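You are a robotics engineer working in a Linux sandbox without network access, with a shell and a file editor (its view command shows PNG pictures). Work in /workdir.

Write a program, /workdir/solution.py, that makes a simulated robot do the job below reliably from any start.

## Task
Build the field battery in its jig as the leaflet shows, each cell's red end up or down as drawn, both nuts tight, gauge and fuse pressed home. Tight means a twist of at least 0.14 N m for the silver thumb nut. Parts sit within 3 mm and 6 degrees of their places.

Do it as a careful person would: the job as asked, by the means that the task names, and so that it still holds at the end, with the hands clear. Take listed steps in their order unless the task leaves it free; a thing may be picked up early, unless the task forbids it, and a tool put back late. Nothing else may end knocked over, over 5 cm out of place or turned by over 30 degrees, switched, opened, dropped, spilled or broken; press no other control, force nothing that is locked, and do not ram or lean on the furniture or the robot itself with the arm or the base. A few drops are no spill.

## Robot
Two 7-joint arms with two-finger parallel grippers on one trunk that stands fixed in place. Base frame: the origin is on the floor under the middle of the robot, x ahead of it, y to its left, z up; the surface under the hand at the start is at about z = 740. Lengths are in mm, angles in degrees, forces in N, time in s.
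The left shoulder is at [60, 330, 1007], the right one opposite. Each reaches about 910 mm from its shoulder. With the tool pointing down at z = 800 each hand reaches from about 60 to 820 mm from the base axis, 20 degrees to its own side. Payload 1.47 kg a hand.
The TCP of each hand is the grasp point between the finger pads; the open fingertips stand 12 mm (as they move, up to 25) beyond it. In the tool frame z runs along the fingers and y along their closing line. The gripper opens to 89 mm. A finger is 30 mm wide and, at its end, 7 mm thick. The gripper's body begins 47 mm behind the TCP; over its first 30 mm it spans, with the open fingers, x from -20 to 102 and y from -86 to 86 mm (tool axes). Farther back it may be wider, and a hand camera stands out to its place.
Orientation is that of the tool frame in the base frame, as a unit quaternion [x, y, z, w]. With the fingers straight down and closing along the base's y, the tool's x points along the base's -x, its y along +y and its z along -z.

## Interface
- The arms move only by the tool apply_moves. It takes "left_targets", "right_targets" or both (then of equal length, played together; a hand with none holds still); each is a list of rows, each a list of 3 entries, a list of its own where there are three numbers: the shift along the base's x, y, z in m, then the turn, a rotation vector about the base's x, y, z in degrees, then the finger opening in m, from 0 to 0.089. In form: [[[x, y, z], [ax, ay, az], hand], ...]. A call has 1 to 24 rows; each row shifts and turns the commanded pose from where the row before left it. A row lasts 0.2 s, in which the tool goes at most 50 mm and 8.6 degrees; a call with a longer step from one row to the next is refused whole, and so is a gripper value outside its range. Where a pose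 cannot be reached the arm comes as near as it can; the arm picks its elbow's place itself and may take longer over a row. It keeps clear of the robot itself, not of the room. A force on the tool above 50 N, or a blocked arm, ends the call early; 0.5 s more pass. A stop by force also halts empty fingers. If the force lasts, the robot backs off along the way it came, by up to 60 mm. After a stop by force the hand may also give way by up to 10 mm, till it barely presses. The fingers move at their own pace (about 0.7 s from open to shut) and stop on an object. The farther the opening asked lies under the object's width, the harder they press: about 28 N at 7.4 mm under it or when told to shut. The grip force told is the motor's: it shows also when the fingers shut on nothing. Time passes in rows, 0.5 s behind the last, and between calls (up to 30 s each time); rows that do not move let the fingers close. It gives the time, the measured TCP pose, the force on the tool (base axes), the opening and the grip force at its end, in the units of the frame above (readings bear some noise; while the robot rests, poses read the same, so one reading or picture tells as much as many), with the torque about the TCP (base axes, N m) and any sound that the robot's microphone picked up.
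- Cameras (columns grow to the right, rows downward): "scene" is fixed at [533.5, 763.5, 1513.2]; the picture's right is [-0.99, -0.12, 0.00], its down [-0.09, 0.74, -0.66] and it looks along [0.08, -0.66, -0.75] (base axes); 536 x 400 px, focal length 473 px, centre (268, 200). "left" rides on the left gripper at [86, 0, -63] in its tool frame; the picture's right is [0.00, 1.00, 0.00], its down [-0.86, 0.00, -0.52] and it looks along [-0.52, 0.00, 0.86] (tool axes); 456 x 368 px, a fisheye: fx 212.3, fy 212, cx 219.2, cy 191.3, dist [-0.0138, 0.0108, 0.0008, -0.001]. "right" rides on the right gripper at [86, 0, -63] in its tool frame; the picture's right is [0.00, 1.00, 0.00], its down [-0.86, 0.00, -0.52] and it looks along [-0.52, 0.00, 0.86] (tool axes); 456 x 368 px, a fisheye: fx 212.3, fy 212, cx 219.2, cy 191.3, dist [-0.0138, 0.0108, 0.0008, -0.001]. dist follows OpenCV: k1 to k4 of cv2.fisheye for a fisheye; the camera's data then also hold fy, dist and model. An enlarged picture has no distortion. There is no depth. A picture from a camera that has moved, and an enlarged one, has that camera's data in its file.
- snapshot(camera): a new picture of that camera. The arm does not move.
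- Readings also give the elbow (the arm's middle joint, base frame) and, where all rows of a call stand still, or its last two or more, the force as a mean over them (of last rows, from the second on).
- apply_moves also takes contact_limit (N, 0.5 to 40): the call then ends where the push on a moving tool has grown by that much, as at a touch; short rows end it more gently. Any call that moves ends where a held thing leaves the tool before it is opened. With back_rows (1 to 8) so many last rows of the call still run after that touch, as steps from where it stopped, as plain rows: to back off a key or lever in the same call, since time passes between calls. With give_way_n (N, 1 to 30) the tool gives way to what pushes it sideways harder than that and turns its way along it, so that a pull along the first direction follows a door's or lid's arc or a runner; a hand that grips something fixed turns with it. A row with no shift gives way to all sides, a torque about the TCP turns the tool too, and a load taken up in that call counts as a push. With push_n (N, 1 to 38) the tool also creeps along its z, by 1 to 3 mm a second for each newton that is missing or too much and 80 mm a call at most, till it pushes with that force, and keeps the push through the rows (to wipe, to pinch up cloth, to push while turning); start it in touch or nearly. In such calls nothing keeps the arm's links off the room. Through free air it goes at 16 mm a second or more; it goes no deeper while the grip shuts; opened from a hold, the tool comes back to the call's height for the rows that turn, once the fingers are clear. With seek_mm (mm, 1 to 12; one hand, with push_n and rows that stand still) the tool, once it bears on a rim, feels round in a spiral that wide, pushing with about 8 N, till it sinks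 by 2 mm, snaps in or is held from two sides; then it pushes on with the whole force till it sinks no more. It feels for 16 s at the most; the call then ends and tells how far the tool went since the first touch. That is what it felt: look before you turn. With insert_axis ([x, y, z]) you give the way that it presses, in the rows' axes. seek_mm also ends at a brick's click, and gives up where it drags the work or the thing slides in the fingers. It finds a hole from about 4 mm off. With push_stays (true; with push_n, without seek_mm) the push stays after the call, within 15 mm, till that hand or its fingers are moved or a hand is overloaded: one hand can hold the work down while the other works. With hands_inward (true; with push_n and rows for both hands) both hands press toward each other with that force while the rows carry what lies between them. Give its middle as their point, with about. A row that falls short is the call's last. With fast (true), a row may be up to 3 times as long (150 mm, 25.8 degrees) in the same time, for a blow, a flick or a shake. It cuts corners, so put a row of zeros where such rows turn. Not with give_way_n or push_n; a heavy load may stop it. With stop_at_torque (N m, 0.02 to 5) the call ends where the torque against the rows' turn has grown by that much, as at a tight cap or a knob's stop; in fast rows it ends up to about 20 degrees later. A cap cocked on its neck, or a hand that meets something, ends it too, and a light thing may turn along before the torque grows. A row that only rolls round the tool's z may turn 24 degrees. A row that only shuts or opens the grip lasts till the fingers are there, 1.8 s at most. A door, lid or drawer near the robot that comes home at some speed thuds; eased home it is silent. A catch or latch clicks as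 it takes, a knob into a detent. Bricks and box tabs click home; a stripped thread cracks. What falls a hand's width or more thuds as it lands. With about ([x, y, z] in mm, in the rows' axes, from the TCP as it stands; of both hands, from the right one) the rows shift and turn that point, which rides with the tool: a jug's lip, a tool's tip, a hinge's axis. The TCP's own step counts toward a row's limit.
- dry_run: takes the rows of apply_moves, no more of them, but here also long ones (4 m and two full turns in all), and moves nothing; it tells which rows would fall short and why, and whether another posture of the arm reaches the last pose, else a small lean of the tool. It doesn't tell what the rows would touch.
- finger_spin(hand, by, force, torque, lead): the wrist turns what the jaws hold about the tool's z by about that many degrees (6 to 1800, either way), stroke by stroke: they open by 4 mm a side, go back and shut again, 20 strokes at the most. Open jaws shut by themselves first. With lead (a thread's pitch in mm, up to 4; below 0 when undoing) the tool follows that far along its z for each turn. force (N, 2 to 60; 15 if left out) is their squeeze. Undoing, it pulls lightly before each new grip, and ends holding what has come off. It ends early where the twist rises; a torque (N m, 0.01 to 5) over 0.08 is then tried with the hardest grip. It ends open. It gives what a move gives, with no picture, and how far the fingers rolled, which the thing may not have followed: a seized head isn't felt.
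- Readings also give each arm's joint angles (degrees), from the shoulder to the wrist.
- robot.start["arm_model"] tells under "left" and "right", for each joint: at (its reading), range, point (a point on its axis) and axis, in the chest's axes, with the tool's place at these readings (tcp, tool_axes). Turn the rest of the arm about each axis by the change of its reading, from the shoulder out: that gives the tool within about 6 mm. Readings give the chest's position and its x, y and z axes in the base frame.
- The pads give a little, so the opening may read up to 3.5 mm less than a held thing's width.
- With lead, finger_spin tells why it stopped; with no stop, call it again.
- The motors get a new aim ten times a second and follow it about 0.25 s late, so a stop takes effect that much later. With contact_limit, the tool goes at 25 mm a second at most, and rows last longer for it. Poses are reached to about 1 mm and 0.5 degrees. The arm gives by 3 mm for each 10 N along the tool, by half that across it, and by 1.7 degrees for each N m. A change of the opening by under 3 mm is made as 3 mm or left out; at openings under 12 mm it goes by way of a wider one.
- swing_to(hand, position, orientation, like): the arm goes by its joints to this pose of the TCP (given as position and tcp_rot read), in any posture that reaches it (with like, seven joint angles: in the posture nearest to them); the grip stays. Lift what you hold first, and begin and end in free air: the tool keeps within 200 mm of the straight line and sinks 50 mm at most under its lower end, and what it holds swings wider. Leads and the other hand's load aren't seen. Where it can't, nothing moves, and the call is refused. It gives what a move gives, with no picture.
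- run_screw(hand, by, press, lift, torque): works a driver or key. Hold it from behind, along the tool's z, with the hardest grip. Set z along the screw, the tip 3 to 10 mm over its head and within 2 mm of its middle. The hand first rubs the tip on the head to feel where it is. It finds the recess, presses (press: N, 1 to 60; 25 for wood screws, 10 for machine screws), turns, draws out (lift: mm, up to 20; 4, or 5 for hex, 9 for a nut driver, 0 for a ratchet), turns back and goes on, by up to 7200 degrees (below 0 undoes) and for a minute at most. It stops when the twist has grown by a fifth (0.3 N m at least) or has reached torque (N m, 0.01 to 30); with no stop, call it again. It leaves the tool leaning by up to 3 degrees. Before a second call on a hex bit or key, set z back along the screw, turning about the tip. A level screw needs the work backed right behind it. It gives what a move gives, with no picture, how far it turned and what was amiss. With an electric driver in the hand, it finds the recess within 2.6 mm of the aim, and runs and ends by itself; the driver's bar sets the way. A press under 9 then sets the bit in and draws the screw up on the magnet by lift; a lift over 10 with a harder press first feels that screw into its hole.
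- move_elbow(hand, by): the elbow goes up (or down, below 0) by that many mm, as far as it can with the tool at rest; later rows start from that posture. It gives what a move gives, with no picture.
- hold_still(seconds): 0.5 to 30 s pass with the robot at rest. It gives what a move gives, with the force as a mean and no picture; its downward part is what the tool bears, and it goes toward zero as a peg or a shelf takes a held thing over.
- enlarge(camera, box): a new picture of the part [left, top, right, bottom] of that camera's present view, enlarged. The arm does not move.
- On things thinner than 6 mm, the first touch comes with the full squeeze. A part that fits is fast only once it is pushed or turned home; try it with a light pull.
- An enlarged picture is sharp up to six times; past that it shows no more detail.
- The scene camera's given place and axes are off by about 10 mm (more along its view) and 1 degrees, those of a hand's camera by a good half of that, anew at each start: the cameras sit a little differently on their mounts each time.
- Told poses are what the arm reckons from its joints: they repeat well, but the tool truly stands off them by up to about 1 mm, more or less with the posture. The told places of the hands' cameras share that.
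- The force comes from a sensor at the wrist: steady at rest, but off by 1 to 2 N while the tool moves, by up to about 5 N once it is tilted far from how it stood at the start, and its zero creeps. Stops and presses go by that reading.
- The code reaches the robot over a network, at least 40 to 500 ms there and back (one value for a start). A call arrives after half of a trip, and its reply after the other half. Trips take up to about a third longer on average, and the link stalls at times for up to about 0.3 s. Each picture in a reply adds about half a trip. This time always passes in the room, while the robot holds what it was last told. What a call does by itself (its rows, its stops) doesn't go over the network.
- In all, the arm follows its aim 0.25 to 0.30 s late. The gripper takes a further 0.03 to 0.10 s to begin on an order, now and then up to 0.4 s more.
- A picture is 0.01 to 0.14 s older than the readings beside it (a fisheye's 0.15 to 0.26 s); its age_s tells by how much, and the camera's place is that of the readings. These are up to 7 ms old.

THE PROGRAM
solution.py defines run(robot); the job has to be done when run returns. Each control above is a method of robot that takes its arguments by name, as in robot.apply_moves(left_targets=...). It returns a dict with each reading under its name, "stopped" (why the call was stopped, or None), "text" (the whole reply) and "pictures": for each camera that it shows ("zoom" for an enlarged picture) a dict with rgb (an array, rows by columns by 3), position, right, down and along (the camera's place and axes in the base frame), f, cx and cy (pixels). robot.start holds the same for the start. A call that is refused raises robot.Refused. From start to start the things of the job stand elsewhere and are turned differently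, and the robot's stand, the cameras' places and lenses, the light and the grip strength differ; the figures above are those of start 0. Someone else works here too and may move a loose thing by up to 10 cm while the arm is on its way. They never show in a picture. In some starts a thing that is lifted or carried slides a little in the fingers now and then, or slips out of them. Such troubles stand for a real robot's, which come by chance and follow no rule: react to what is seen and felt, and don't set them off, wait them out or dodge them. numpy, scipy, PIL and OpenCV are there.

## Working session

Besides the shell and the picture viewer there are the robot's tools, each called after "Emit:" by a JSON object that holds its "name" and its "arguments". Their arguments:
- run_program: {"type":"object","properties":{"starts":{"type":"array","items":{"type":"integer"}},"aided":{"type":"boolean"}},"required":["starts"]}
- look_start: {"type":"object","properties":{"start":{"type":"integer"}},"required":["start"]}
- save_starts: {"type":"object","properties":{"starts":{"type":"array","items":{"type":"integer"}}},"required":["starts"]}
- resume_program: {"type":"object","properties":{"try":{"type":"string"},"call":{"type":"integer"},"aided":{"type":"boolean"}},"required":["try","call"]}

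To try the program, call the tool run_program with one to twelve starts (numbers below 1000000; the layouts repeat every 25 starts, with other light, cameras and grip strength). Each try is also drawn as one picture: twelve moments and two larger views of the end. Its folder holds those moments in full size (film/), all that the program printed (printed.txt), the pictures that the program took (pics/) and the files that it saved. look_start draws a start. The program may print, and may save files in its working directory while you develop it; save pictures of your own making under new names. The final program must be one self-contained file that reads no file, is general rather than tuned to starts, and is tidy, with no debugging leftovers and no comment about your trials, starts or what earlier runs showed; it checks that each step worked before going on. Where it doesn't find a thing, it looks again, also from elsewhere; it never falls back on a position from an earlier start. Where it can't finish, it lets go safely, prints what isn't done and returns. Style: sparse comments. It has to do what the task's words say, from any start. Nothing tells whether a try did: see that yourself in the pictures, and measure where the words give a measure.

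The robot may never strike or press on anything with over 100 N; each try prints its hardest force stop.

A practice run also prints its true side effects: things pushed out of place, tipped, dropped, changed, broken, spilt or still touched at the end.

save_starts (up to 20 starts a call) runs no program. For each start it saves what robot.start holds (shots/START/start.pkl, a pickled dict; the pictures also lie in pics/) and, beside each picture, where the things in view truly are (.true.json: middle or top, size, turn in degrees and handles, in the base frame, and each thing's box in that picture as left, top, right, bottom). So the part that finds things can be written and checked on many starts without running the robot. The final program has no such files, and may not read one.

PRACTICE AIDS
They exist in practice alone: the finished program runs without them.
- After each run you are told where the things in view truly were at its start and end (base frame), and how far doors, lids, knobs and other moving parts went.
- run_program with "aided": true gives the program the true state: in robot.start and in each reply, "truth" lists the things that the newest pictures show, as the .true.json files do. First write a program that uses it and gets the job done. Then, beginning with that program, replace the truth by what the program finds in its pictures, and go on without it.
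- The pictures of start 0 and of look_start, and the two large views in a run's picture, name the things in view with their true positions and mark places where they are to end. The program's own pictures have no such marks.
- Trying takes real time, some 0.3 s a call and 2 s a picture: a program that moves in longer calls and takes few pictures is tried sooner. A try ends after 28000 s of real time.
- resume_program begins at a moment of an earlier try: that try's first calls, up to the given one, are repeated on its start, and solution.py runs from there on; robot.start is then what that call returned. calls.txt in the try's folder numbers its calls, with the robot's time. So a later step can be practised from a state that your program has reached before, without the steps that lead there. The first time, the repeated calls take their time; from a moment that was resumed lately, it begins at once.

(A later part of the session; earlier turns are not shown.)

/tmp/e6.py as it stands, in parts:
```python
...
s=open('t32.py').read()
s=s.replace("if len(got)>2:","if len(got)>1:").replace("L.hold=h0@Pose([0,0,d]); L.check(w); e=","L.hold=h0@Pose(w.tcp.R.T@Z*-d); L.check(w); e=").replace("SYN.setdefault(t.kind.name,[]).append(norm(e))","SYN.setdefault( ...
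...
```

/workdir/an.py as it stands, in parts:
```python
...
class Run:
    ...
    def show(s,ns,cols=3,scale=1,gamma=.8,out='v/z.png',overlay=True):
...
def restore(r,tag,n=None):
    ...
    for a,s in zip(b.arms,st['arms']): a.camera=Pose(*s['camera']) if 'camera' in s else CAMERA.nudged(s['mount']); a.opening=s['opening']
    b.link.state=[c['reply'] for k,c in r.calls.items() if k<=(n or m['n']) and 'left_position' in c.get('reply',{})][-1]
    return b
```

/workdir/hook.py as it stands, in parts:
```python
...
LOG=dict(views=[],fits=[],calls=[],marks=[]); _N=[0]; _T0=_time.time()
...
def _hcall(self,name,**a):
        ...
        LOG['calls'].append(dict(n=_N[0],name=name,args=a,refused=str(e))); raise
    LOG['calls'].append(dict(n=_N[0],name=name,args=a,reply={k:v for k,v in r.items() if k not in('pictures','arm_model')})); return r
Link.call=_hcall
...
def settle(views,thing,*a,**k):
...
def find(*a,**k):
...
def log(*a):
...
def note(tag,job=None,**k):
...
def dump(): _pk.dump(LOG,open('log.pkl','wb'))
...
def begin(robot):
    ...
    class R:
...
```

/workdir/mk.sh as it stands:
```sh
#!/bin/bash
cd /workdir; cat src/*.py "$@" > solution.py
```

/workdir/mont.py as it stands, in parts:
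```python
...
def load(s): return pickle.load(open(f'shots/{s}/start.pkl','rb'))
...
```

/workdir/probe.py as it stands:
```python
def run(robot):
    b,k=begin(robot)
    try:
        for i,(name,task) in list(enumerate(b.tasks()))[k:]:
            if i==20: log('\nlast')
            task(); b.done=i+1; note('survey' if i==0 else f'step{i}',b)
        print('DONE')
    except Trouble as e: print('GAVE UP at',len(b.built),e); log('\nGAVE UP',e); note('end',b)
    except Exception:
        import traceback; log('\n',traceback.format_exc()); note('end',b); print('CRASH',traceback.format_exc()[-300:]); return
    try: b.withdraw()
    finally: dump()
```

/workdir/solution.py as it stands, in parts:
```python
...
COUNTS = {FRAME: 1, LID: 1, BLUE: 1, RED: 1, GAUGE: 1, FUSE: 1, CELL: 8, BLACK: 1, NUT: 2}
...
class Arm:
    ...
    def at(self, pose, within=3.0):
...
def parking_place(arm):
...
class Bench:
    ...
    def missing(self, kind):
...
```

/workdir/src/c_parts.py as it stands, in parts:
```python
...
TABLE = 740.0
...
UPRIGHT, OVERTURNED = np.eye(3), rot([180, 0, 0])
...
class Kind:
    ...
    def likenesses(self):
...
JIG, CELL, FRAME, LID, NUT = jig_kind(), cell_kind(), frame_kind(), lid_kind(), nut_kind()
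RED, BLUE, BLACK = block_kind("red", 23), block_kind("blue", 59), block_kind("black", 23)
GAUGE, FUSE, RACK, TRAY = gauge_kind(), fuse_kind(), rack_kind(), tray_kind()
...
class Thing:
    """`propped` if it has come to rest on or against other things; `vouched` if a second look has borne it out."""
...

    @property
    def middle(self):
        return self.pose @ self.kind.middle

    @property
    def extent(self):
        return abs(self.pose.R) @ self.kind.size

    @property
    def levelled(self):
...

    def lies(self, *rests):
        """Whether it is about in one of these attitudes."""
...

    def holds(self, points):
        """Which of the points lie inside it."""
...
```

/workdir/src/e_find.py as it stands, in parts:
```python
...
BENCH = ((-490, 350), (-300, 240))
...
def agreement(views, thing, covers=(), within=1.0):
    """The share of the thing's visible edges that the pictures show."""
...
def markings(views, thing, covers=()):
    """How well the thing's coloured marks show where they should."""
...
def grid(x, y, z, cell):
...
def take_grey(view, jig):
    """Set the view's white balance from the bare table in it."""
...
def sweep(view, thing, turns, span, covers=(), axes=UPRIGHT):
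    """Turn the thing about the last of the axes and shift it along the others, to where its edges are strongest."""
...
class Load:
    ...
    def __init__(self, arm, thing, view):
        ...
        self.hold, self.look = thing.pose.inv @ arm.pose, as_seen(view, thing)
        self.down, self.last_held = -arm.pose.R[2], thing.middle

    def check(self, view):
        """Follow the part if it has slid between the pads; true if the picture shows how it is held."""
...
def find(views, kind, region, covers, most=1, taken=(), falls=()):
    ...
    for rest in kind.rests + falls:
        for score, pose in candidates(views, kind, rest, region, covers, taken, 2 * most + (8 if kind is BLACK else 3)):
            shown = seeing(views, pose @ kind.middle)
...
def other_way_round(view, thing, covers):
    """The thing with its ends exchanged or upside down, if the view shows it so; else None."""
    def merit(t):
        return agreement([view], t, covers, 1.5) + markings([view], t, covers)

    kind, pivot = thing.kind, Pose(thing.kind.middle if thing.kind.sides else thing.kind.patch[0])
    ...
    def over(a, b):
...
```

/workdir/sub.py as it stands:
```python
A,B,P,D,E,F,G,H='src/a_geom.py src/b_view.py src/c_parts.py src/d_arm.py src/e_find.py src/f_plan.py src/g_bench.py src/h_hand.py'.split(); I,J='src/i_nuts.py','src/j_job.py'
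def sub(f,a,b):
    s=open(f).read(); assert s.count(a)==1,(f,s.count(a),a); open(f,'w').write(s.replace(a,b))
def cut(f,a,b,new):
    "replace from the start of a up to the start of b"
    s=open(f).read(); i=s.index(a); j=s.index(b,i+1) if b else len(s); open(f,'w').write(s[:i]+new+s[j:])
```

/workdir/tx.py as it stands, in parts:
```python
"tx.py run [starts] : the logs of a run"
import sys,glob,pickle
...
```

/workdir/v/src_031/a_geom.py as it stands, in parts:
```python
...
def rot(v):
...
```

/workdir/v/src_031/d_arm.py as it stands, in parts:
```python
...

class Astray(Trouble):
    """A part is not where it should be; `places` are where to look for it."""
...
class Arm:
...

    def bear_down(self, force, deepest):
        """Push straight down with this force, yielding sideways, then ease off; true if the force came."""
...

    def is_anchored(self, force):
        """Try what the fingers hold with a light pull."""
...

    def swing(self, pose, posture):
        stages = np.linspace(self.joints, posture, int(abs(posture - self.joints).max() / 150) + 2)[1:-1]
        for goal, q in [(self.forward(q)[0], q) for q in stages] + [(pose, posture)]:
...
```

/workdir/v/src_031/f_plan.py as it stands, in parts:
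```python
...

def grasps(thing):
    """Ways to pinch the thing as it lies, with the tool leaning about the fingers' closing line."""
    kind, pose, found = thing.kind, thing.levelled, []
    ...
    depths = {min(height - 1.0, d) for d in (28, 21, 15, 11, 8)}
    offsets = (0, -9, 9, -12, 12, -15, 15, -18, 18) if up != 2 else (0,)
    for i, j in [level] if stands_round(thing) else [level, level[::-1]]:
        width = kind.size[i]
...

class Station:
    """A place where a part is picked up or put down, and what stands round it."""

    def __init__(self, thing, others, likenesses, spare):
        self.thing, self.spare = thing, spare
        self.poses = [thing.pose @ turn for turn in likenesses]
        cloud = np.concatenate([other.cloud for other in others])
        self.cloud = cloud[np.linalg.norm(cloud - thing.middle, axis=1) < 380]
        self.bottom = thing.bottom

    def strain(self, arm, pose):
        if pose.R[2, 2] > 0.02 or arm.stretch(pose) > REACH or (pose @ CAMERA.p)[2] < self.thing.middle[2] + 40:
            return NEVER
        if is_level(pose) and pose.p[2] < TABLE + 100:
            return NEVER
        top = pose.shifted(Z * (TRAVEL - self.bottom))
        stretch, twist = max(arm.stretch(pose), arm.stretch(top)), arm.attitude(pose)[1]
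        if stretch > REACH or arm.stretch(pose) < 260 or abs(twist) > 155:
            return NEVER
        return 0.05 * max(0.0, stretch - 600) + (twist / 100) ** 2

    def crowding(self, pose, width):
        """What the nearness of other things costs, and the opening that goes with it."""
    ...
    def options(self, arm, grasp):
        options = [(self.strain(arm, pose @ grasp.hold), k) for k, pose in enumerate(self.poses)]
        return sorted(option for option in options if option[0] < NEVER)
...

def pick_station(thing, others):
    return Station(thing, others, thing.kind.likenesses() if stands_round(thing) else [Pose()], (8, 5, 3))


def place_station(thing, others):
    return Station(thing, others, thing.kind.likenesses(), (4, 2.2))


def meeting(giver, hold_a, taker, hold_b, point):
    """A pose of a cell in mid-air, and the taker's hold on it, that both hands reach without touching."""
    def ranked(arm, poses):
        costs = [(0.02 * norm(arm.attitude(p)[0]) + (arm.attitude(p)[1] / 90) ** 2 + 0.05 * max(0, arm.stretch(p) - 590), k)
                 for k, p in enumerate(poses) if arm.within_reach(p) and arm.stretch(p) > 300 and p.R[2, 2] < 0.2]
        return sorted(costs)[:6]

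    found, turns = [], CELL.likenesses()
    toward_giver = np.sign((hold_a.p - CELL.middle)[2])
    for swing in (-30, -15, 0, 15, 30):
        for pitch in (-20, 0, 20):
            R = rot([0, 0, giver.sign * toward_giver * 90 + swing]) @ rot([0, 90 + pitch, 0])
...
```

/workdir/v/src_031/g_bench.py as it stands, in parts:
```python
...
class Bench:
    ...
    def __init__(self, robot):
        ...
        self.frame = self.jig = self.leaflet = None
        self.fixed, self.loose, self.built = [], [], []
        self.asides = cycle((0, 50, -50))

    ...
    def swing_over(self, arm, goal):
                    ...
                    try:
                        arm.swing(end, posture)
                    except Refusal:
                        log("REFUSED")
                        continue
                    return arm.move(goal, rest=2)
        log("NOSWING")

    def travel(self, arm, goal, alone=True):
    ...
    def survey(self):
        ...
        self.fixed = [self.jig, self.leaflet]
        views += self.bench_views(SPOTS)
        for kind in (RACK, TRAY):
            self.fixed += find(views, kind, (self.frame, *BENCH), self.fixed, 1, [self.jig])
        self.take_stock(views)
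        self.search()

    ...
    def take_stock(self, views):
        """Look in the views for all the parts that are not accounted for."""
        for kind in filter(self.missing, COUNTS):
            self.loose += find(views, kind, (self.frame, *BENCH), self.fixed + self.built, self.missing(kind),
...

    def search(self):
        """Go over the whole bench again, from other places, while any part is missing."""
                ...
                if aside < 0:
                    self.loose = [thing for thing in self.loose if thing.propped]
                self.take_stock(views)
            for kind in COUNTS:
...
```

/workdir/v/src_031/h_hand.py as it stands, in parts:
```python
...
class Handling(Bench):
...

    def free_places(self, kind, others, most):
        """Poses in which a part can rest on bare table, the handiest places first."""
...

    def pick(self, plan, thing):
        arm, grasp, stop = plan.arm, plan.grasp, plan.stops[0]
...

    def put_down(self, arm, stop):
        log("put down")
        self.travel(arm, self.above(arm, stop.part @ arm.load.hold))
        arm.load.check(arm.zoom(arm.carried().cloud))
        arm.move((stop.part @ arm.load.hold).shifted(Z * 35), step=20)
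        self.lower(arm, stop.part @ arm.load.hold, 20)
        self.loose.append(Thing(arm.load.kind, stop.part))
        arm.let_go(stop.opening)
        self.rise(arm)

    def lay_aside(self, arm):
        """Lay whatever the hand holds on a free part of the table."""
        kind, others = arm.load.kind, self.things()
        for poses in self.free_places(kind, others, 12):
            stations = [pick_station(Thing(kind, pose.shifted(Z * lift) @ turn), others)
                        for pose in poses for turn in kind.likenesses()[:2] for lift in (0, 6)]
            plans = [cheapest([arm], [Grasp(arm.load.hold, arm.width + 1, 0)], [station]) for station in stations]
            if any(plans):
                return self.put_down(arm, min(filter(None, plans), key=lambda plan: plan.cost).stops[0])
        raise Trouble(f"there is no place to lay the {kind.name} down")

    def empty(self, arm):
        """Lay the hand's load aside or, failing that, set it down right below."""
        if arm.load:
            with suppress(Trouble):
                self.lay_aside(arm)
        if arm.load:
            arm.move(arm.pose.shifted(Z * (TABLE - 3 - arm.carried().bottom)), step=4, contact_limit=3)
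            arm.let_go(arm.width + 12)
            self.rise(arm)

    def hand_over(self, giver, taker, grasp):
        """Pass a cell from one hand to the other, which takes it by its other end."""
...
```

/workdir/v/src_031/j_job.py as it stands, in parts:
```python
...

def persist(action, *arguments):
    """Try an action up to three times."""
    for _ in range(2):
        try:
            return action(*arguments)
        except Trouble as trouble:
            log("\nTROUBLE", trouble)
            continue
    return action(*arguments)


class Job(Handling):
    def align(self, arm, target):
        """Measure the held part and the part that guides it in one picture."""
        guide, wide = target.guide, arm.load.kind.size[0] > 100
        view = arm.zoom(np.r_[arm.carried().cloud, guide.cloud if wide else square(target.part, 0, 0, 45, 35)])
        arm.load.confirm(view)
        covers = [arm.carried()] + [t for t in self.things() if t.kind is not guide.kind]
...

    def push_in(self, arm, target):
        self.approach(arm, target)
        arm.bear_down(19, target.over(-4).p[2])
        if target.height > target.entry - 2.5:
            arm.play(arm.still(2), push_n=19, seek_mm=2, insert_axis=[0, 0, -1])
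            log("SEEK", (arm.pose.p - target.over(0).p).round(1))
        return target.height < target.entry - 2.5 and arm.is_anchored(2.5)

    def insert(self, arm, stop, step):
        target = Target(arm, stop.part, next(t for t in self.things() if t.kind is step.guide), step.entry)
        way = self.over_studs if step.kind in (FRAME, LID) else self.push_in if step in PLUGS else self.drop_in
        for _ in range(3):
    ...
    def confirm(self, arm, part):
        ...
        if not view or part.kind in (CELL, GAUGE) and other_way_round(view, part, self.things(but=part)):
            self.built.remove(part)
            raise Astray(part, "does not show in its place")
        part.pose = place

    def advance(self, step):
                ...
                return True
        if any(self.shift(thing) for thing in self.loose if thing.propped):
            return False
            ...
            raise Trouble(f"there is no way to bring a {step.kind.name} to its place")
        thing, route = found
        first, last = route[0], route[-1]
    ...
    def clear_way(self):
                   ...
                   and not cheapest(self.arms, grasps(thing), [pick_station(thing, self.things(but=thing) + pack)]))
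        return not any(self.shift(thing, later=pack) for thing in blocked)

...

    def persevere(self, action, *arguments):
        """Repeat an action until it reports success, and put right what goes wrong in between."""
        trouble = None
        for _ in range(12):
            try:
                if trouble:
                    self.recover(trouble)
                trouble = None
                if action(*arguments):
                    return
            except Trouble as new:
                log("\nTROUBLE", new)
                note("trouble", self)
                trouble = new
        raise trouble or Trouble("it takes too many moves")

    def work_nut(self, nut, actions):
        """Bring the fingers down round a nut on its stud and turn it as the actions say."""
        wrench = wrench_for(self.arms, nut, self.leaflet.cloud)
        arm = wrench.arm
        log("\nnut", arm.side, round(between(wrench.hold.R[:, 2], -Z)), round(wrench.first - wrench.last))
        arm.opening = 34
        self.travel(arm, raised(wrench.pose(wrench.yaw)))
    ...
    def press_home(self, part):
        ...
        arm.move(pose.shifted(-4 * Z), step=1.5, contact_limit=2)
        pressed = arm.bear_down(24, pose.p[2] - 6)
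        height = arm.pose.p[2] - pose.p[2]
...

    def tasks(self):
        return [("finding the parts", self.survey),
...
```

```bash
cd /workdir && cp -r src v/src_e1 && cat > e2.py <<'EOF'
from sub import *
# --- parts
cut(P,'    def lies(self, *rests):','    def holds(self','''    @property
    def fallen(self):
        return bool(self.kind.sides) and self.pose.R[2, 2] < 0.7

    def on_table(self, lift=0.0):
        """The same thing, moved straight up or down to the table."""
        return Thing(self.kind, self.pose.shifted(Z * (TABLE + lift + self.extent[2] / 2 - self.middle[2])))

''')
# --- arm
sub(D,'''class Astray(Trouble):''','''class Impasse(Trouble):
    pass


class Astray(Trouble):''')
cut(D,'    def bear_down(','    def is_anchored','''    def bear_down(self, force, deepest, steady=False):
        """Push straight down with this force, yielding sideways, then ease off; returns the force that came."""
        self.play(self.still(3), loaded=True)
        start, free, push = self.pose.p, self.force, np.zeros(3)
        for _ in range(20):
            if push[2] < force and self.pose.p[2] > deepest:
                aside = 0.25 * push + steady * (start - self.pose.p)
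                down = np.clip(0.3 * (force - push[2]), 1, 1.5 if steady else 3)
                self.move(self.aim.shifted([*aside[:2], -down]), rest=3, loaded=True)
                push = self.force - free
                log(f"{self.pose.p[2] - deepest:.1f}:{push[2]:.0f}/{norm(push[:2]):.0f}")
        self.move(self.pose, step=4, rest=2, loaded=True)
        return push[2]

''')
sub(D,'''    def swing(self, pose, posture):
        stages = np.linspace(self.joints, posture, int(abs(posture - self.joints).max() / 150) + 2)[1:-1]''','''    def swing(self, pose, posture, stride=150):
        stages = np.linspace(self.joints, posture, int(abs(posture - self.joints).max() / stride) + 2)[1:-1]''')
# --- find
sub(E,"2 * most + (8 if kind is BLACK else 3)):","2 * most + {BLACK: 8, RACK: 14}.get(kind, 3)):")
sub(E,'''        return agreement([view], t, covers, 1.5) + markings([view], t, covers)
''','''        return agreement([view], t, covers, 1.5) + (0.17 * t.fallen if t.kind is NUT else markings([view], t, covers))
''')
sub(E,"        self.down, self.last_held = -arm.pose.R[2], thing.middle\n","        self.down, self.last_held = -arm.pose.R[2], thing.middle\n")
# --- plan
sub(F,'''def grasps(thing):
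    """Ways to pinch the thing as it lies, with the tool leaning about the fingers' closing line."""''','''def grasps(thing, anywhere=False):
    """Ways to pinch the thing as it lies, with the tool leaning about the fingers' closing line."""''')
sub(F,'''    offsets = (0, -9, 9, -12, 12, -15, 15, -18, 18) if up != 2 else (0,)
''','''    offsets = (0, 4, 8, 12) if thing.fallen else (0, 9, 12, 15, 18) if up != 2 else (0,)
    if anywhere and kind.size[0] > 100:
        offsets = (0, 40, 60, 80)
    offsets = sorted({sign * offset for offset in offsets for sign in (-1, 1)}, key=abs)
''')
cut(F,'class Station:','    def crowding(','''class Station:
    """The poses (each with a cost) in which a part can be picked up or put down at a place, and what stands round it."""

    def __init__(self, thing, poses, others, spare, camera_height=40):
        self.costs, self.poses = zip(*poses)
        self.spare, self.bottom, self.camera_level = spare, thing.bottom, thing.middle[2] + camera_height
        cloud = np.concatenate([other.cloud for other in others])
        self.cloud = cloud[np.linalg.norm(cloud - thing.middle, axis=1) < 380]

    def strain(self, arm, pose):
        if pose.R[2, 2] > 0.02 or (pose @ CAMERA.p)[2] < self.camera_level or arm.stretch(pose) > REACH:
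            return NEVER
        if is_level(pose) and pose.p[2] < TABLE + 100:
            return NEVER
        top = pose.shifted(Z * (TRAVEL - self.bottom))
        stretch, twist = max(arm.stretch(pose), arm.stretch(top)), arm.attitude(pose)[1]
        if stretch > REACH or arm.stretch(pose) < 260 or abs(twist) > 155:
            return NEVER
        return 0.05 * max(0.0, stretch - 600) + (twist / 100) ** 2

''')
sub(F,"options = [(self.strain(arm, pose @ grasp.hold), k) for k, pose in enumerate(self.poses)]","options = [(self.costs[k] + self.strain(arm, pose @ grasp.hold), k) for k, pose in enumerate(self.poses)]")
cut(F,'def pick_station(','def meeting(','''def pick_station(thing, others):
    turns = thing.kind.likenesses() if stands_round(thing) else [Pose()]
    return Station(thing, [(0, thing.pose @ turn) for turn in turns], others, (8, 5, 3))


def place_station(thing, others):
    return Station(thing, [(0, thing.pose @ turn) for turn in thing.kind.likenesses()], others, (4, 2.2))


def lay_station(kind, resting, others):
    """Any of the resting poses; if need be, the part is let go a little askew or above the table."""
    leans = [(0, UPRIGHT)] + [(3, rot(rotvec(side) / 9)) for side in kind.sides]
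    poses = [(cost + 0.8 * lift, Thing(kind, pose @ Pose(kind.middle, lean) @ Pose(-kind.middle) @ turn).on_table(lift).pose)
             for pose in resting for turn in kind.likenesses()[::max(1, kind.turns // 4)]
             for cost, lean in leans for lift in (0, 2, 5)]
    return Station(Thing(kind, resting[0]), poses, others, (8, 5, 3), 15)


''')
# --- bench
sub(G,'''                    try:
                        arm.swing(end, posture)
                    except Refusal:
                        log("REFUSED")
                        continue
                    return arm.move(goal, rest=2)
''','''                    for stride in (150, 35):
                        with suppress(Refusal):
                            arm.swing(end, posture, stride)
                            return arm.move(goal, rest=2)
                        log("REFUSED")
''')
sub(G,'''        views += self.bench_views(SPOTS)
        for kind in (RACK, TRAY):
            self.fixed += find(views, kind, (self.frame, *BENCH), self.fixed, 1, [self.jig])
        self.take_stock(views)
''','''        self.take_stock(views + self.bench_views(SPOTS))
''')
sub(G,'''        """Look in the views for all the parts that are not accounted for."""
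''','''        """Look in the views for all the things that are not accounted for."""
        for kind in (RACK, TRAY):
            if all(thing.kind is not kind for thing in self.fixed):
                self.fixed += find(views, kind, (self.frame, *BENCH), self.fixed, 1, [self.jig])
''')
sub(G,'''    def search(self):''','''    def forget(self):
        """Drop the loose things that a look over the bench finds again."""
        self.loose = [thing for thing in self.loose if thing.propped or thing.fallen]

    def search(self):''')
sub(G,'''                    self.loose = [thing for thing in self.loose if thing.propped]
''','''                    self.forget()
''')
sub(G,'''        self.fixed, self.loose, self.built = [], [], []
''','''        self.fixed, self.loose, self.built, self.shunned = [], [], [], []
''')
# --- hand
cut(H,'    def free_places(','    def pick(self','''    def free_places(self, kind, rests, others, most):
        """Poses in which a part can rest on bare table, the handiest places first."""
        cloud = np.concatenate([other.cloud for other in others])
        cloud = cloud[cloud[:, 2] < TABLE + 80, :2]
        spots = (self.frame @ grid((-400, 261), (-240, 61), 0, 20.0)).reshape(-1, 3)
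        room = np.array([np.linalg.norm(cloud - spot[:2], axis=1).min() for spot in spots]) - norm(kind.size[:2]) / 2
        cost = np.linalg.norm(spots - [540, 0, TABLE], axis=1) + 8 * np.maximum(0, 45 - room)
        cost[room < 8] = NEVER
        for place in self.shunned:
            cost += 900 * (np.linalg.norm(spots - place, axis=1) < 130)
        for _ in range(most):
            if rests and cost.min() < NEVER:
                spot = spots[cost.argmin()]
                cost[np.linalg.norm(spots - spot, axis=1) < 70] = NEVER
                yield [kind.resting(rest, *spot[:2], yaw) for rest in rests for yaw in range(0, 360, 45)]

    def lay_stations(self, kind, others, most):
        """Where a part can be laid down: first in the attitudes it is worked from, then ever farther from them."""
        for rests in (kind.rests, kind.sides, kind.falls[-1:]):
            for poses in self.free_places(kind, rests, others, most):
                yield lay_station(kind, poses, others)

    def shift(self, thing, later=()):
        """Move a loose part into the open, clear of what comes later; false if there is no way."""
        others = self.things(but=thing)
        pick = pick_station(thing, others)
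        holds = [grasp for grasp in grasps(thing, True) if cheapest(self.arms, [grasp], [pick])]
        for station in self.lay_stations(thing.kind, [*others, *later], 4) if holds else ():
            plan = cheapest(self.arms, holds, [pick, station], 40)
            if plan:
                self.pick(plan, thing)
                self.put_down(plan.arm, plan.stops[1])
                return True
        return False

    def stage(self, thing, goal):
        """Lay a loose part down where it has a route to the goal; false if there is no way."""
        others = self.things(but=thing)
        pick, holds, found = pick_station(thing, others), grasps(thing), []
        for poses in self.free_places(thing.kind, thing.kind.rests, others, 6):
            for staged in (Thing(thing.kind, pose) for pose in poses):
                plan = cheapest(self.arms, holds, [pick, pick_station(staged, others)])
                onward = plan and self.route(staged, goal, others)
                if onward:
                    found.append([plan, *onward])
            if found:
                plan = min(found, key=total)[0]
                self.pick(plan, thing)
                self.put_down(plan.arm, plan.stops[1])
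                return True
        return False

    def sight(self, arm, thing, span, least=0.45):
        """Measure a thing again from where the hand now is; returns the picture, or None if it is not there."""
        view, covers = take_grey(arm.zoom(thing.cloud, 6 + 2 * span), self.frame), self.things(but=thing)
        turns = [0] if stands_round(thing) else np.linspace(-span, span, 9)
        seen = sweep(view, Thing(thing.kind, thing.pose), turns, span, covers)
        settle([view], seen, (5, 5, 1, 2, 2, 5) if thing.propped else (5, 5, 0, 0, 0, 5), (6, 4, 3, 2), covers)
        log(f"s{agreement([view], seen, covers, 2):.2f}")
        if thing.kind in (FRAME, LID):
            least = 0.6 if thing.vouched else 0.8 if thing in self.built else 0.74
        if agreement([view], seen, covers, 2) < least:
            return None
        thing.pose = seen.pose
        return view

    def recognise(self, arm, thing):
        """Make sure from above that a loose part lies as it is thought to."""
        self.loose.remove(thing)
        doubtful = (thing.kind is CELL or thing.fallen) and not thing.vouched
        view = self.sight(arm, thing, 7, 0.72 if doubtful else 0.45)
        if not view:
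            raise Astray(thing, "is not as it was")
        turned = thing.kind not in (FRAME, LID) and not thing.propped and other_way_round(view, thing, self.things())
        if turned:
            turned.vouched = True
            self.loose.append(turned)
            raise Trouble(f"the {thing.kind.name} lies the other way round")

''')
cut(H,'    def put_down(','    def hand_over(','''    def put_down(self, arm, stop):
        log("put down")
        kind = arm.load.kind
        self.travel(arm, self.above(arm, stop.part @ arm.load.hold))
        arm.load.check(arm.zoom(arm.carried().cloud))
        arm.move((stop.part @ arm.load.hold).shifted(Z * 35), step=20)
        if self.lower(arm, stop.part @ arm.load.hold, 20) > 4 and len(self.shunned) < 3:
            self.shunned.append(stop.part @ kind.middle)
            raise Trouble(f"something lies where the {kind.name} should go")
        self.loose.append(Thing(kind, Thing(kind, stop.part).levelled).on_table())
        arm.let_go(stop.opening)
        self.rise(arm)

    def lay_aside(self, arm):
        """Lay whatever the hand holds on a free part of the table."""
        for station in self.lay_stations(arm.load.kind, self.things(), 12):
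            plan = cheapest([arm], [Grasp(arm.load.hold, arm.width + 1, 0)], [station])
            if plan:
                return self.put_down(arm, plan.stops[0])

    def empty(self, arm):
        """Lay the hand's load aside or, failing that, set it down right below."""
        for _ in range(3):
            if arm.load:
                with suppress(Trouble):
                    self.lay_aside(arm)
        if arm.load:
            arm.move(arm.pose.shifted(Z * (TABLE - 3 - arm.carried().bottom)), step=4, contact_limit=3)
            arm.let_go(arm.width + 12)
            self.rise(arm)

''')
# --- job
cut(J,'def persist(','class Job(','''def persist(action, *arguments):
    """Try an action up to three times."""
    for _ in range(2):
        with suppress(Trouble):
            return action(*arguments)
        log("\\nTROUBLE again")
    return action(*arguments)


''')
sub(J,'''class Job(Handling):
''','''class Job(Handling):
    def __init__(self, robot):
        super().__init__(robot)
        self.home = set()

''')
cut(J,'    def push_in(','    def insert(','''    def push_in(self, arm, target):
        self.approach(arm, target)
        force = arm.bear_down(19, target.over(-4).p[2])
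        if target.height > target.entry - 2.5:
            arm.play(arm.still(2), push_n=19, seek_mm=2, insert_axis=[0, 0, -1])
            log("SEEK", (arm.pose.p - target.over(0).p).round(1))
        elif force > 17 and target.height < 1.5:
            self.home.add(arm.load.kind)
        return target.height < target.entry - 2.5 and arm.is_anchored(2.5)

''')
sub(J,'''            self.built.remove(part)
            raise Astray''','''            self.built.remove(part)
            self.home.discard(part.kind)
            raise Astray''')
cut(J,'        if any(self.shift(thing) for thing in self.loose if thing.propped):','        thing, route = found','''        if any(self.shift(thing) for thing in self.loose if thing.propped or thing.fallen):
            return False
        found = self.choose(goal)
        if not found:
            alike = [thing for thing in self.loose if thing.kind is step.kind]
            if any(self.stage(thing, goal) for thing in alike) or any(map(self.shift, alike)):
                return False
            self.loose = [thing for thing in self.loose if thing not in alike]
            raise Impasse(f"there is no way to bring a {step.kind.name} to its place")
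''')
sub(J,"self.shift(thing, later=pack)","self.shift(thing, pack)")
cut(J,'    def persevere(','    def work_nut(','''    def persevere(self, action, *arguments):
        """Repeat an action until it reports success, and put right what goes wrong in between."""
        trouble, patience, troubles = None, 15, 0
        while patience > 0:
            patience -= 1
            try:
                if trouble:
                    self.recover(trouble)
                trouble = None
                if action(*arguments):
                    return
            except Trouble as new:
                log("\\nTROUBLE", new)
                note("trouble", self)
                trouble, troubles = new, troubles + 1
                patience -= 4 * isinstance(new, Impasse)
                if troubles % 5 == 0:
                    self.forget()
        raise trouble or Trouble("it takes too many moves")

''')
cut(J,'        pressed = arm.bear_down(24','    def tasks(','''        force = arm.bear_down(21, pose.p[2] - 6, True)
        height = arm.pose.p[2] - pose.p[2]
        log("\\npress", arm.side, round(between(pose.R[:, 2], -Z)), round(height, 1))
        self.rise(arm)
        if force < 17 or height > 3.5:
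            raise Trouble(f"the {part.kind.name} does not go home")
        self.home.add(part.kind)

    def plug(self, step):
        self.persevere(self.advance, step)
        if step.kind not in self.home:
            with suppress(Trouble):
                persist(self.press_home, self.built[-1])

    def inspect(self):
        arm = self.handiest(self.frame.p)
        self.look_from(arm, (0, -90, 290), (0, 0, 95))
        for part in self.built[-4:]:
            if not self.sight(arm, part, 2):
                raise Trouble(f"the {part.kind.name} does not show in its place")
            if part.kind is not NUT and part.kind not in self.home:
                raise Trouble(f"the {part.kind.name} is not pressed home")

''')
EOF
python e2.py && ./mk.sh hook.py probe.py && python -c "import solution" && cat dev.py | head -30; cat t33.py
```

```text
import glob,pickle,sys,os,json,time
for f in sorted(glob.glob('/workdir/src/*.py')): exec(compile(open(f).read(),f,'exec'))
def log(*a): print(*a,end=' ')
def note(*a): pass
from mont import mont,save,load
np.set_printoptions(precision=2,suppress=True,linewidth=200)
def rundir(n,s=''): return glob.glob(f'/workdir/runs/{n:03d}*{s}')[0] if s=='' else f'/workdir/runs/{n:03d}_start{s}'
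def getlog(n,s=''): return pickle.load(open(rundir(n,s)+'/log.pkl','rb'))
def draw(view,things,scale=2,covers=(),gamma=1,label=None):
    im=cv2.resize((255*(view.rgb/255.)**gamma).astype(np.uint8),None,fx=scale,fy=scale,interpolation=cv2.INTER_CUBIC)
    for t in things:
        P,uv,n=visible_edges(view,t,covers)
        for u in uv: cv2.circle(im,tuple(np.round(((u+.5)*scale-.5)*8).astype(int)),5,(0,255,255),-1,cv2.LINE_AA,3)
    if label: cv2.putText(im,label,(3,14),0,.5,(255,255,0),1)
    return im
def ortho(view,pose,xr,yr,res=0.25):
    xs=np.arange(xr[0],xr[1],res); ys=np.arange(yr[1],yr[0],-res)
    G=np.stack(np.meshgrid(xs,ys),-1); G=np.concatenate([G,0*G[...,:1]],-1)
    return cv2.remap(view.rgb,view.project(pose@G).astype(np.float32),None,cv2.INTER_CUBIC)
"offline: plan the whole job from each recorded survey"
from an import *
import an, dev
dev.log=lambda *a:None
best={}
for d in sorted(glob.glob('runs/0[1-9]*')):
    try:
        L=pickle.load(open(d+'/log.pkl','rb'))
        m=[m for m in L['marks'] if m['tag']=='survey']
        if m and len(m[0]['state']['loose'])==17: best[int(d.split('start')[-1])%25]=d
    except Exception as e: pass
sel=[int(a) for a in sys.argv[1:]] or sorted(best)
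def mock(b,o):
    def pick(plan,thing): b.loose.remove(thing); b.k=thing.kind; o.append(f"{thing.kind.name[:2]}{plan.arm.side[0].upper()}{plan.cost:.0f}")
    def put(arm,stop): b.loose.append(Thing(b.k,stop.part)); o.append('>shift')
    def ins(arm,stop,step): b.built.append(Thing(b.k,stop.part))
    b.pick,b.put_down,b.insert,b.hand_over=pick,put,ins,lambda *a:o.append('H')
for k in sel:
    d=best[k]; r=Run(int(d[5:8]),int(d.split('start')[-1])); b=restore(r,'survey'); t0=time.time(); o=[]; mock(b,o)
    try:
      while not b.clear_way(): pass
      o.append(f'|{time.time()-t0:.0f}s|')
      for st in STACK+PLUGS:
        while not b.advance(st): pass
    except Trouble as e: o.append(' FAIL '+str(e))
    print(k,*o,f'{time.time()-t0:.0f}s',flush=True)
```

```bash
cd /workdir && python - <<'EOF'
from sub import *
sub(J,'''            self.home.discard(part.kind)
''','')
sub(J,'''        self.approach(arm, target)
        force = arm.bear_down(19''','''        self.home.discard(arm.load.kind)
        self.approach(arm, target)
        force = arm.bear_down(19''')
EOF
cat > t53.py <<'EOF'
"offline: righting fallen parts"
from an import *
import dev; dev.log=lambda *a:None
r=Run(31,int(sys.argv[1]))
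for kind in (NUT,GAUGE,RED,BLUE):
    b=restore(r,'survey'); o=[]
    t=[t for t in b.loose if t.kind is kind][0]; t.pose=kind.resting(OVERTURNED,*t.middle[:2],t.pose.yaw+25)
    def pick(plan,thing):
        b.loose.remove(thing); b.k=thing.kind
        P=[s.part@plan.grasp.hold for s in plan.stops]; T=Thing(b.k,plan.stops[1].part)
        tl=lambda p: round(np.degrees(np.arcsin(p.R[2,0])))
        o.append(f"{plan.arm.side[0]} c{plan.cost:.1f} tilt {tl(P[0])}>{tl(P[1])} up {T.pose.R[2,2]:.2f} lift {T.middle[2]-T.extent[2]/2-TABLE:.0f} g{plan.grasp.cost:.1f} |")
    def put(arm,stop): b.loose.append(Thing(b.k,Thing(b.k,stop.part).levelled).on_table())
    b.pick,b.put_down=pick,put
    t0=time.time()
    for i in range(5):
        f=[t for t in b.loose if t.fallen]
        if not f: break
        if not b.shift(f[0]): o.append('NOWAY'); break
    print(kind.name,*o,f'{time.time()-t0:.0f}s',flush=True)
EOF
(timeout 560 python t53.py 76 > v/a.txt 2>&1 &) ; timeout 560 python t53.py 84; cat v/a.txt
```

```text
nut r c6.4 tilt 60>-30 up 0.00 lift 0 g5.7 | r c11.8 tilt 60>-20 up 0.98 lift 2 g6.6 | 20s
gauge r c12.1 tilt -10>70 up -0.17 lift 0 g3.9 | r c6.7 tilt 70>-20 up 1.00 lift 0 g5.2 | 21s
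red block r c5.9 tilt 60>-30 up 0.00 lift 0 g5.1 | r c7.4 tilt 50>-30 up 0.98 lift 0 g4.3 | 20s
blue block r c4.5 tilt -20>70 up 0.00 lift 0 g3.2 | r c6.4 tilt -20>60 up 0.98 lift 0 g3.0 | 26s
nut l c7.3 tilt 60>-30 up 0.00 lift 0 g5.7 | l c14.9 tilt 45>-35 up 0.98 lift 5 g6.6 | 14s
gauge l c5.2 tilt 60>-30 up 0.00 lift 0 g4.5 | l c6.8 tilt 60>-30 up 1.00 lift 0 g6.1 | 24s
red block l c6.3 tilt -20>70 up 0.00 lift 2 g3.9 | l c8.5 tilt -20>60 up 0.98 lift 0 g4.1 | 29s
blue block l c4.0 tilt -20>70 up 0.00 lift 0 g3.0 | l c7.0 tilt -20>60 up 0.98 lift 0 g3.0 | 18s
```

```bash
cd /workdir && python - <<'EOF'
from an import *
for s in (76,84,71):
    r=Run(31,s); print(s,[(m['tag'],m['n']) for m in r.marks][:26])
EOF
python tx.py 31 84 | head -8 | cut -c1-300; python tx.py 31 76 | grep -n -B2 -A4 "@451" | cut -c1-260 | head -20; head -5 runs/031_start84/calls.txt; ls runs | tail -3
```

```text
76 [('survey', 51), ('step1', 51), ('step2', 75), ('step3', 99), ('step4', 125), ('step5', 149), ('step6', 173), ('step7', 197), ('step8', 246), ('step9', 289), ('step10', 319), ('step11', 342), ('step12', 365), ('step13', 388), ('step14', 413), ('step15', 437), ('trouble', 451), ('trouble', 494), ('trouble', 544), ('trouble', 593), ('trouble', 610), ('trouble', 674), ('trouble', 722), ('step16', 762), ('end', 998)]
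84 [('survey', 57), ('trouble', 74), ('step1', 78), ('step2', 105), ('step3', 129), ('trouble', 142), ('step4', 170), ('step5', 194), ('step6', 223), ('step7', 251), ('step8', 298), ('step9', 348), ('step10', 381), ('step11', 408), ('step12', 431), ('step13', 458), ('trouble', 504), ('trouble', 526), ('trouble', 572), ('trouble', 623), ('trouble', 705), ('trouble', 755), ('trouble', 809), ('trouble', 860), ('trouble', 880), ('trouble', 924)]
71 [('survey', 56), ('step1', 75), ('trouble', 103), ('step2', 111), ('step3', 135), ('trouble', 148), ('trouble', 166), ('step4', 222), ('step5', 246), ('step6', 274), ('step7', 302), ('step8', 368), ('step9', 396), ('trouble', 415), ('trouble', 445), ('trouble', 498), ('trouble', 548), ('step10', 601), ('step11', 624), ('step12', 652), ('step13', 675), ('step14', 708), ('step15', 735), ('step16', 759), ('step17', 1020), ('trouble', 1027)]
== 031_start84
cal 0.96 [-2.9, 1.1, -3.3] [0.3, 0.2, 0.4] cal 0.97 [-0.9, -3.6, 4.6] [0.0, -0.1, -0.6] jig 0.35 0.99 [707.7, -20.5, 740.0] [-0.0, -0.0, -102.7] rac1.63 tra2.11 fra1.85 lid1.91 blu2.39 red2.25 gau2.07 fus2.37 cel1.93 cel1.82 cel1.68 cel1.68 cel1.64 cel1.64 cel1.58 cel1.56 bla2.23 nut2.13 nut2.12 
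pick gauge right 2.5 tilt 15 @57 s0.93 r1.08 s0.89 s0.86 s0.77 put down 
TROUBLE the gauge slipped out of the fingers @74 astray [1.2  1.2  1.17] (True, [139.0, -89.0, 21.0]) 
pick cell left 3.4 tilt 30 @78 s0.94 r0.33 s0.92 s0.73 s0.85 m0.90 a0.91 m0.96 a0.83 in -3.3 end 0.3 s0.84 r0.25 
pick cell left 2.5 tilt 15 @105 s0.96 r0.32 s0.78 s0.74 s0.88 m0.85 a0.94 m0.83 a0.79 in -0.6 SEEK [0.4 0.1 0.4] end 0.4 s0.96 r0.33 
pick cell left 2.4 tilt 30 @129 s0.94 r0.37 s0.78 s0.64 s0.75 
TROUBLE the cell slipped out of the fingers @142 cel2.09 astray [1.2  1.06 1.05] (False, [-393.0, -214.0, 9.0]) 
16-pick nut left 1.8 tilt 0 @413 s0.91 s0.68 s0.63 s0.72 m0.93 a0.78 m0.94 a0.78 in -2.0 SEEK [-0.8  0.4 -2.6] end -2.6 s0.65 
17-pick nut left 1.9 tilt 0 @437 s0.93 s0.67 s0.66 s0.73 
18:TROUBLE the nut slipped out of the fingers @451 nut2.22 nut1.67 astray [1.39 1.16 1.16] (False, [-183.0, -51.0, 6.0]) 
19-pick nut left 2.2 tilt 0 @455 s0.77 s0.59 s0.65 s0.53 m0.74 a0.74 m0.70 a0.71 in -4.0 end -4.8 m0.74 a0.75 m0.68 a0.74 in -4.2 end -4.7 m0.75 a0.73 m0.62 a0.70 in -4.7 end -4.2 
20-TROUBLE the nut does not go into its place @494 put down m0.78 end 0.2 
21-pick nut left 1.9 tilt 0 @502 s0.69 s0.58 s0.56 s0.51 m0.89 a0.75 m0.84 a0.72 in 0.0 SEEK [ 2.7 -1.2 -5.6] end -5.3 m0.70 SLID 0.87 [ 0.1  0.  -0.4] [ 0.  0. -0.] a0.75 m0.91 a0.70 in 0.2 SEEK [ 3.  -1.4 -5.2] end -5.1 m0.89 a0.75 m0.89 a0.68 in 0.2 SEEK [ 
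22-TROUBLE the nut does not go into its place @544 put down m0.94 end 0.1 
1 2.6 s swing_to
2 5.3 s swing_to
3 7.0 s apply_moves
4 7.2 s enlarge
5 7.7 s enlarge
031_start90
031_start91
031_start92
```

```bash
cd /workdir && cat > resume.py <<'EOF'
"resume.py probe run:start:call:steps ... -> solution.py with the states of those marks built in"
from an import *
def plain(x): return x.tolist() if isinstance(x,(np.ndarray,np.generic)) else {k:plain(v) for k,v in x.items()} if isinstance(x,dict) else [plain(v) for v in x] if isinstance(x,(list,tuple)) else x
S=[]
for a in sys.argv[2:]:
    run,start,n,steps=map(int,a.split(':'))
    r=Run(run,start); m=[m for m in r.marks if m['n']==n][-1]
    st=dict(r.log['start']); st.pop('truth',None); st['pictures']=r.log['lens']
    last=[c['reply'] for k,c in r.calls.items() if k<=m['n'] and 'left_position' in c.get('reply',{})][-1]; last={k:v for k,v in last.items() if k not in('truth','text')}
    S.append(plain(dict(start=st,mark=m,last=last,steps=steps)))
open('v/state.py','w').write('\n_ALL='+repr(S)+'\n')
os.system(f'./mk.sh hook.py v/state.py {sys.argv[1]}')
EOF
cat > probe2.py <<'EOF'
def run(robot):
    global _RES
    s=robot.start
    _RES=_ALL[0] if len(_ALL)==1 or 'left_position' not in s else min(_ALL,key=lambda R:sum(norm(np.subtract(R['last'][k],s[k])) for k in('left_position','right_position')))
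    b,k=begin(robot); print('resumed',_RES['mark']['n'],k)
    try:
        if _RES['mark']['tag']=='trouble':
            last=[a for a in b.arms if not a.at(parking_place(a),10)][0]
            kind=[x for x in COUNTS if b.missing(x)]
            b.recover(Astray(Thing(kind[0],last.pose),'resumed') if kind else Trouble())
        for i,(name,task) in list(enumerate(b.tasks()))[k:k+_RES['steps']]:
            task(); b.done=i+1; note(f'step{i}',b)
        print('DONE')
    except Trouble as e: print('GAVE UP at',len(b.built),e); log('\nGAVE UP',e); note('end',b)
    except Exception:
        import traceback; log('\n',traceback.format_exc()); note('end',b); print('CRASH',traceback.format_exc()[-300:]); return
    dump(); print(LOG['text'][-1500:])
EOF
python resume.py probe2.py 31:84:74:2 31:76:451:2 31:71:396:1 31:84:924:1; python -c "import solution"
```

```text
(no output)
```

Emit:
{"name": "resume_program", "arguments": {"try": "031_start84", "call": 74, "aided": true}}

```text
start 84: the program ran to its end; ended at 344 s after 72 calls; force stops 0; side effects: none; picture: runs/032_start84/film.png
truly, at the start (base frame, mm): lithium cell middle [709.0, 299.0, 772.0], turned -137.0 degrees; lithium cell middle [709.0, 140.0, 772.0], turned 104.0 degrees; lithium cell middle [616.0, 234.0, 778.0], turned -103.0 degrees; lithium cell middle [836.0, 284.0, 772.0], turned 102.0 degrees; lithium cell middle [550.0, 391.0, 772.0], turned -98.0 degrees; lithium cell middle [701.0, 245.0, 772.0], turned 39.0 degrees; lithium cell middle [797.0, 270.0, 772.0], turned -88.0 degrees; lithium cell middle [644.0, 179.0, 778.0], turned -103.0 degrees; orange frame middle [578.0, 24.0, 749.0], turned -92.0 degrees; red contact block middle [534.0, -273.0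, 747.0], turned 65.0 degrees; blue contact block middle [586.0, -132.0, 747.0], turned -96.0 degrees; black contact block middle [453.0, -151.0, 747.0], turned 47.0 degrees; pack lid middle [497.0, 26.0, 749.0], turned -103.0 degrees; silver thumb nut middle [574.0, 318.0, 746.0], turned -87.0 degrees; silver thumb nut middle [761.0, 169.0, 746.0], turned -72.0 degrees; pack fuse middle [453.0, -220.0, 743.0], turned 114.0 degrees
truly, at the end (base frame, mm): lithium cell middle [709.0, 299.0, 772.0], turned -137.0 degrees; lithium cell middle [734.0, 28.0, 780.0], turned 44.0 degrees; lithium cell middle [616.0, 234.0, 778.0], turned -103.0 degrees; lithium cell middle [836.0, 284.0, 772.0], turned 102.0 degrees; lithium cell middle [550.0, 391.0, 772.0], turned -98.0 degrees; lithium cell middle [701.0, 245.0, 772.0], turned 39.0 degrees; lithium cell middle [797.0, 270.0, 772.0], turned -88.0 degrees; lithium cell middle [644.0, 179.0, 778.0], turned -103.0 degrees; orange frame middle [578.0, 24.0, 749.0], turned -92.0 degrees; red contact block middle [534.0, -273.0, 747.0], turned 65.0 degrees; blue contact block middle [586.0, -132.0, 747.0], turned -96.0 degrees; black contact block middle [453.0, -151.0, 747.0], turned 47.0 degrees; pack lid middle [497.0, 26.0, 749.0], turned -103.0 degrees; silver thumb nut middle [574.0, 318.0, 746.0], turned -87.0 degrees; silver thumb nut middle [761.0, 169.0, 746.0], turned -72.0 degrees; pack fuse middle [453.0, -220.0, 743.0], turned 114.0 degrees
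resumed 74 1
DONE
astray [1.45 1.45 1.45] (True, [139.0, -89.0, 20.0]) 
pick gauge right 6.0 tilt 64 @78 s0.95 s0.81 s0.79 s0.80 put down m0.70 SLID 0.82 [-0.1 -0.  -0. ] [ 0.  4. -0.] end 0.5 
pick gauge right 5.7 tilt 70 @98 s0.84 r0.72 s0.76 s0.78 s0.80 put down m0.76 end 0.4 
pick cell left 3.4 tilt 30 @118 s0.93 r0.36 s0.87 s0.73 s0.75 m0.90 a0.93 m0.90 a0.86 in -4.0 end 0.2 s0.82 r0.45
```

```bash
cd /workdir && python - <<'EOF'
from an import *
r=Run(32,84); print(list(r.V)); r.show([n for n in r.V if 78<n<119][:12],4,0.7)
EOF
```

```text
[76, 78, 80, 82, 84, 89, 93, 100, 102, 104, 109, 113, 124, 126, 128, 133, 137, 139, 146]
```

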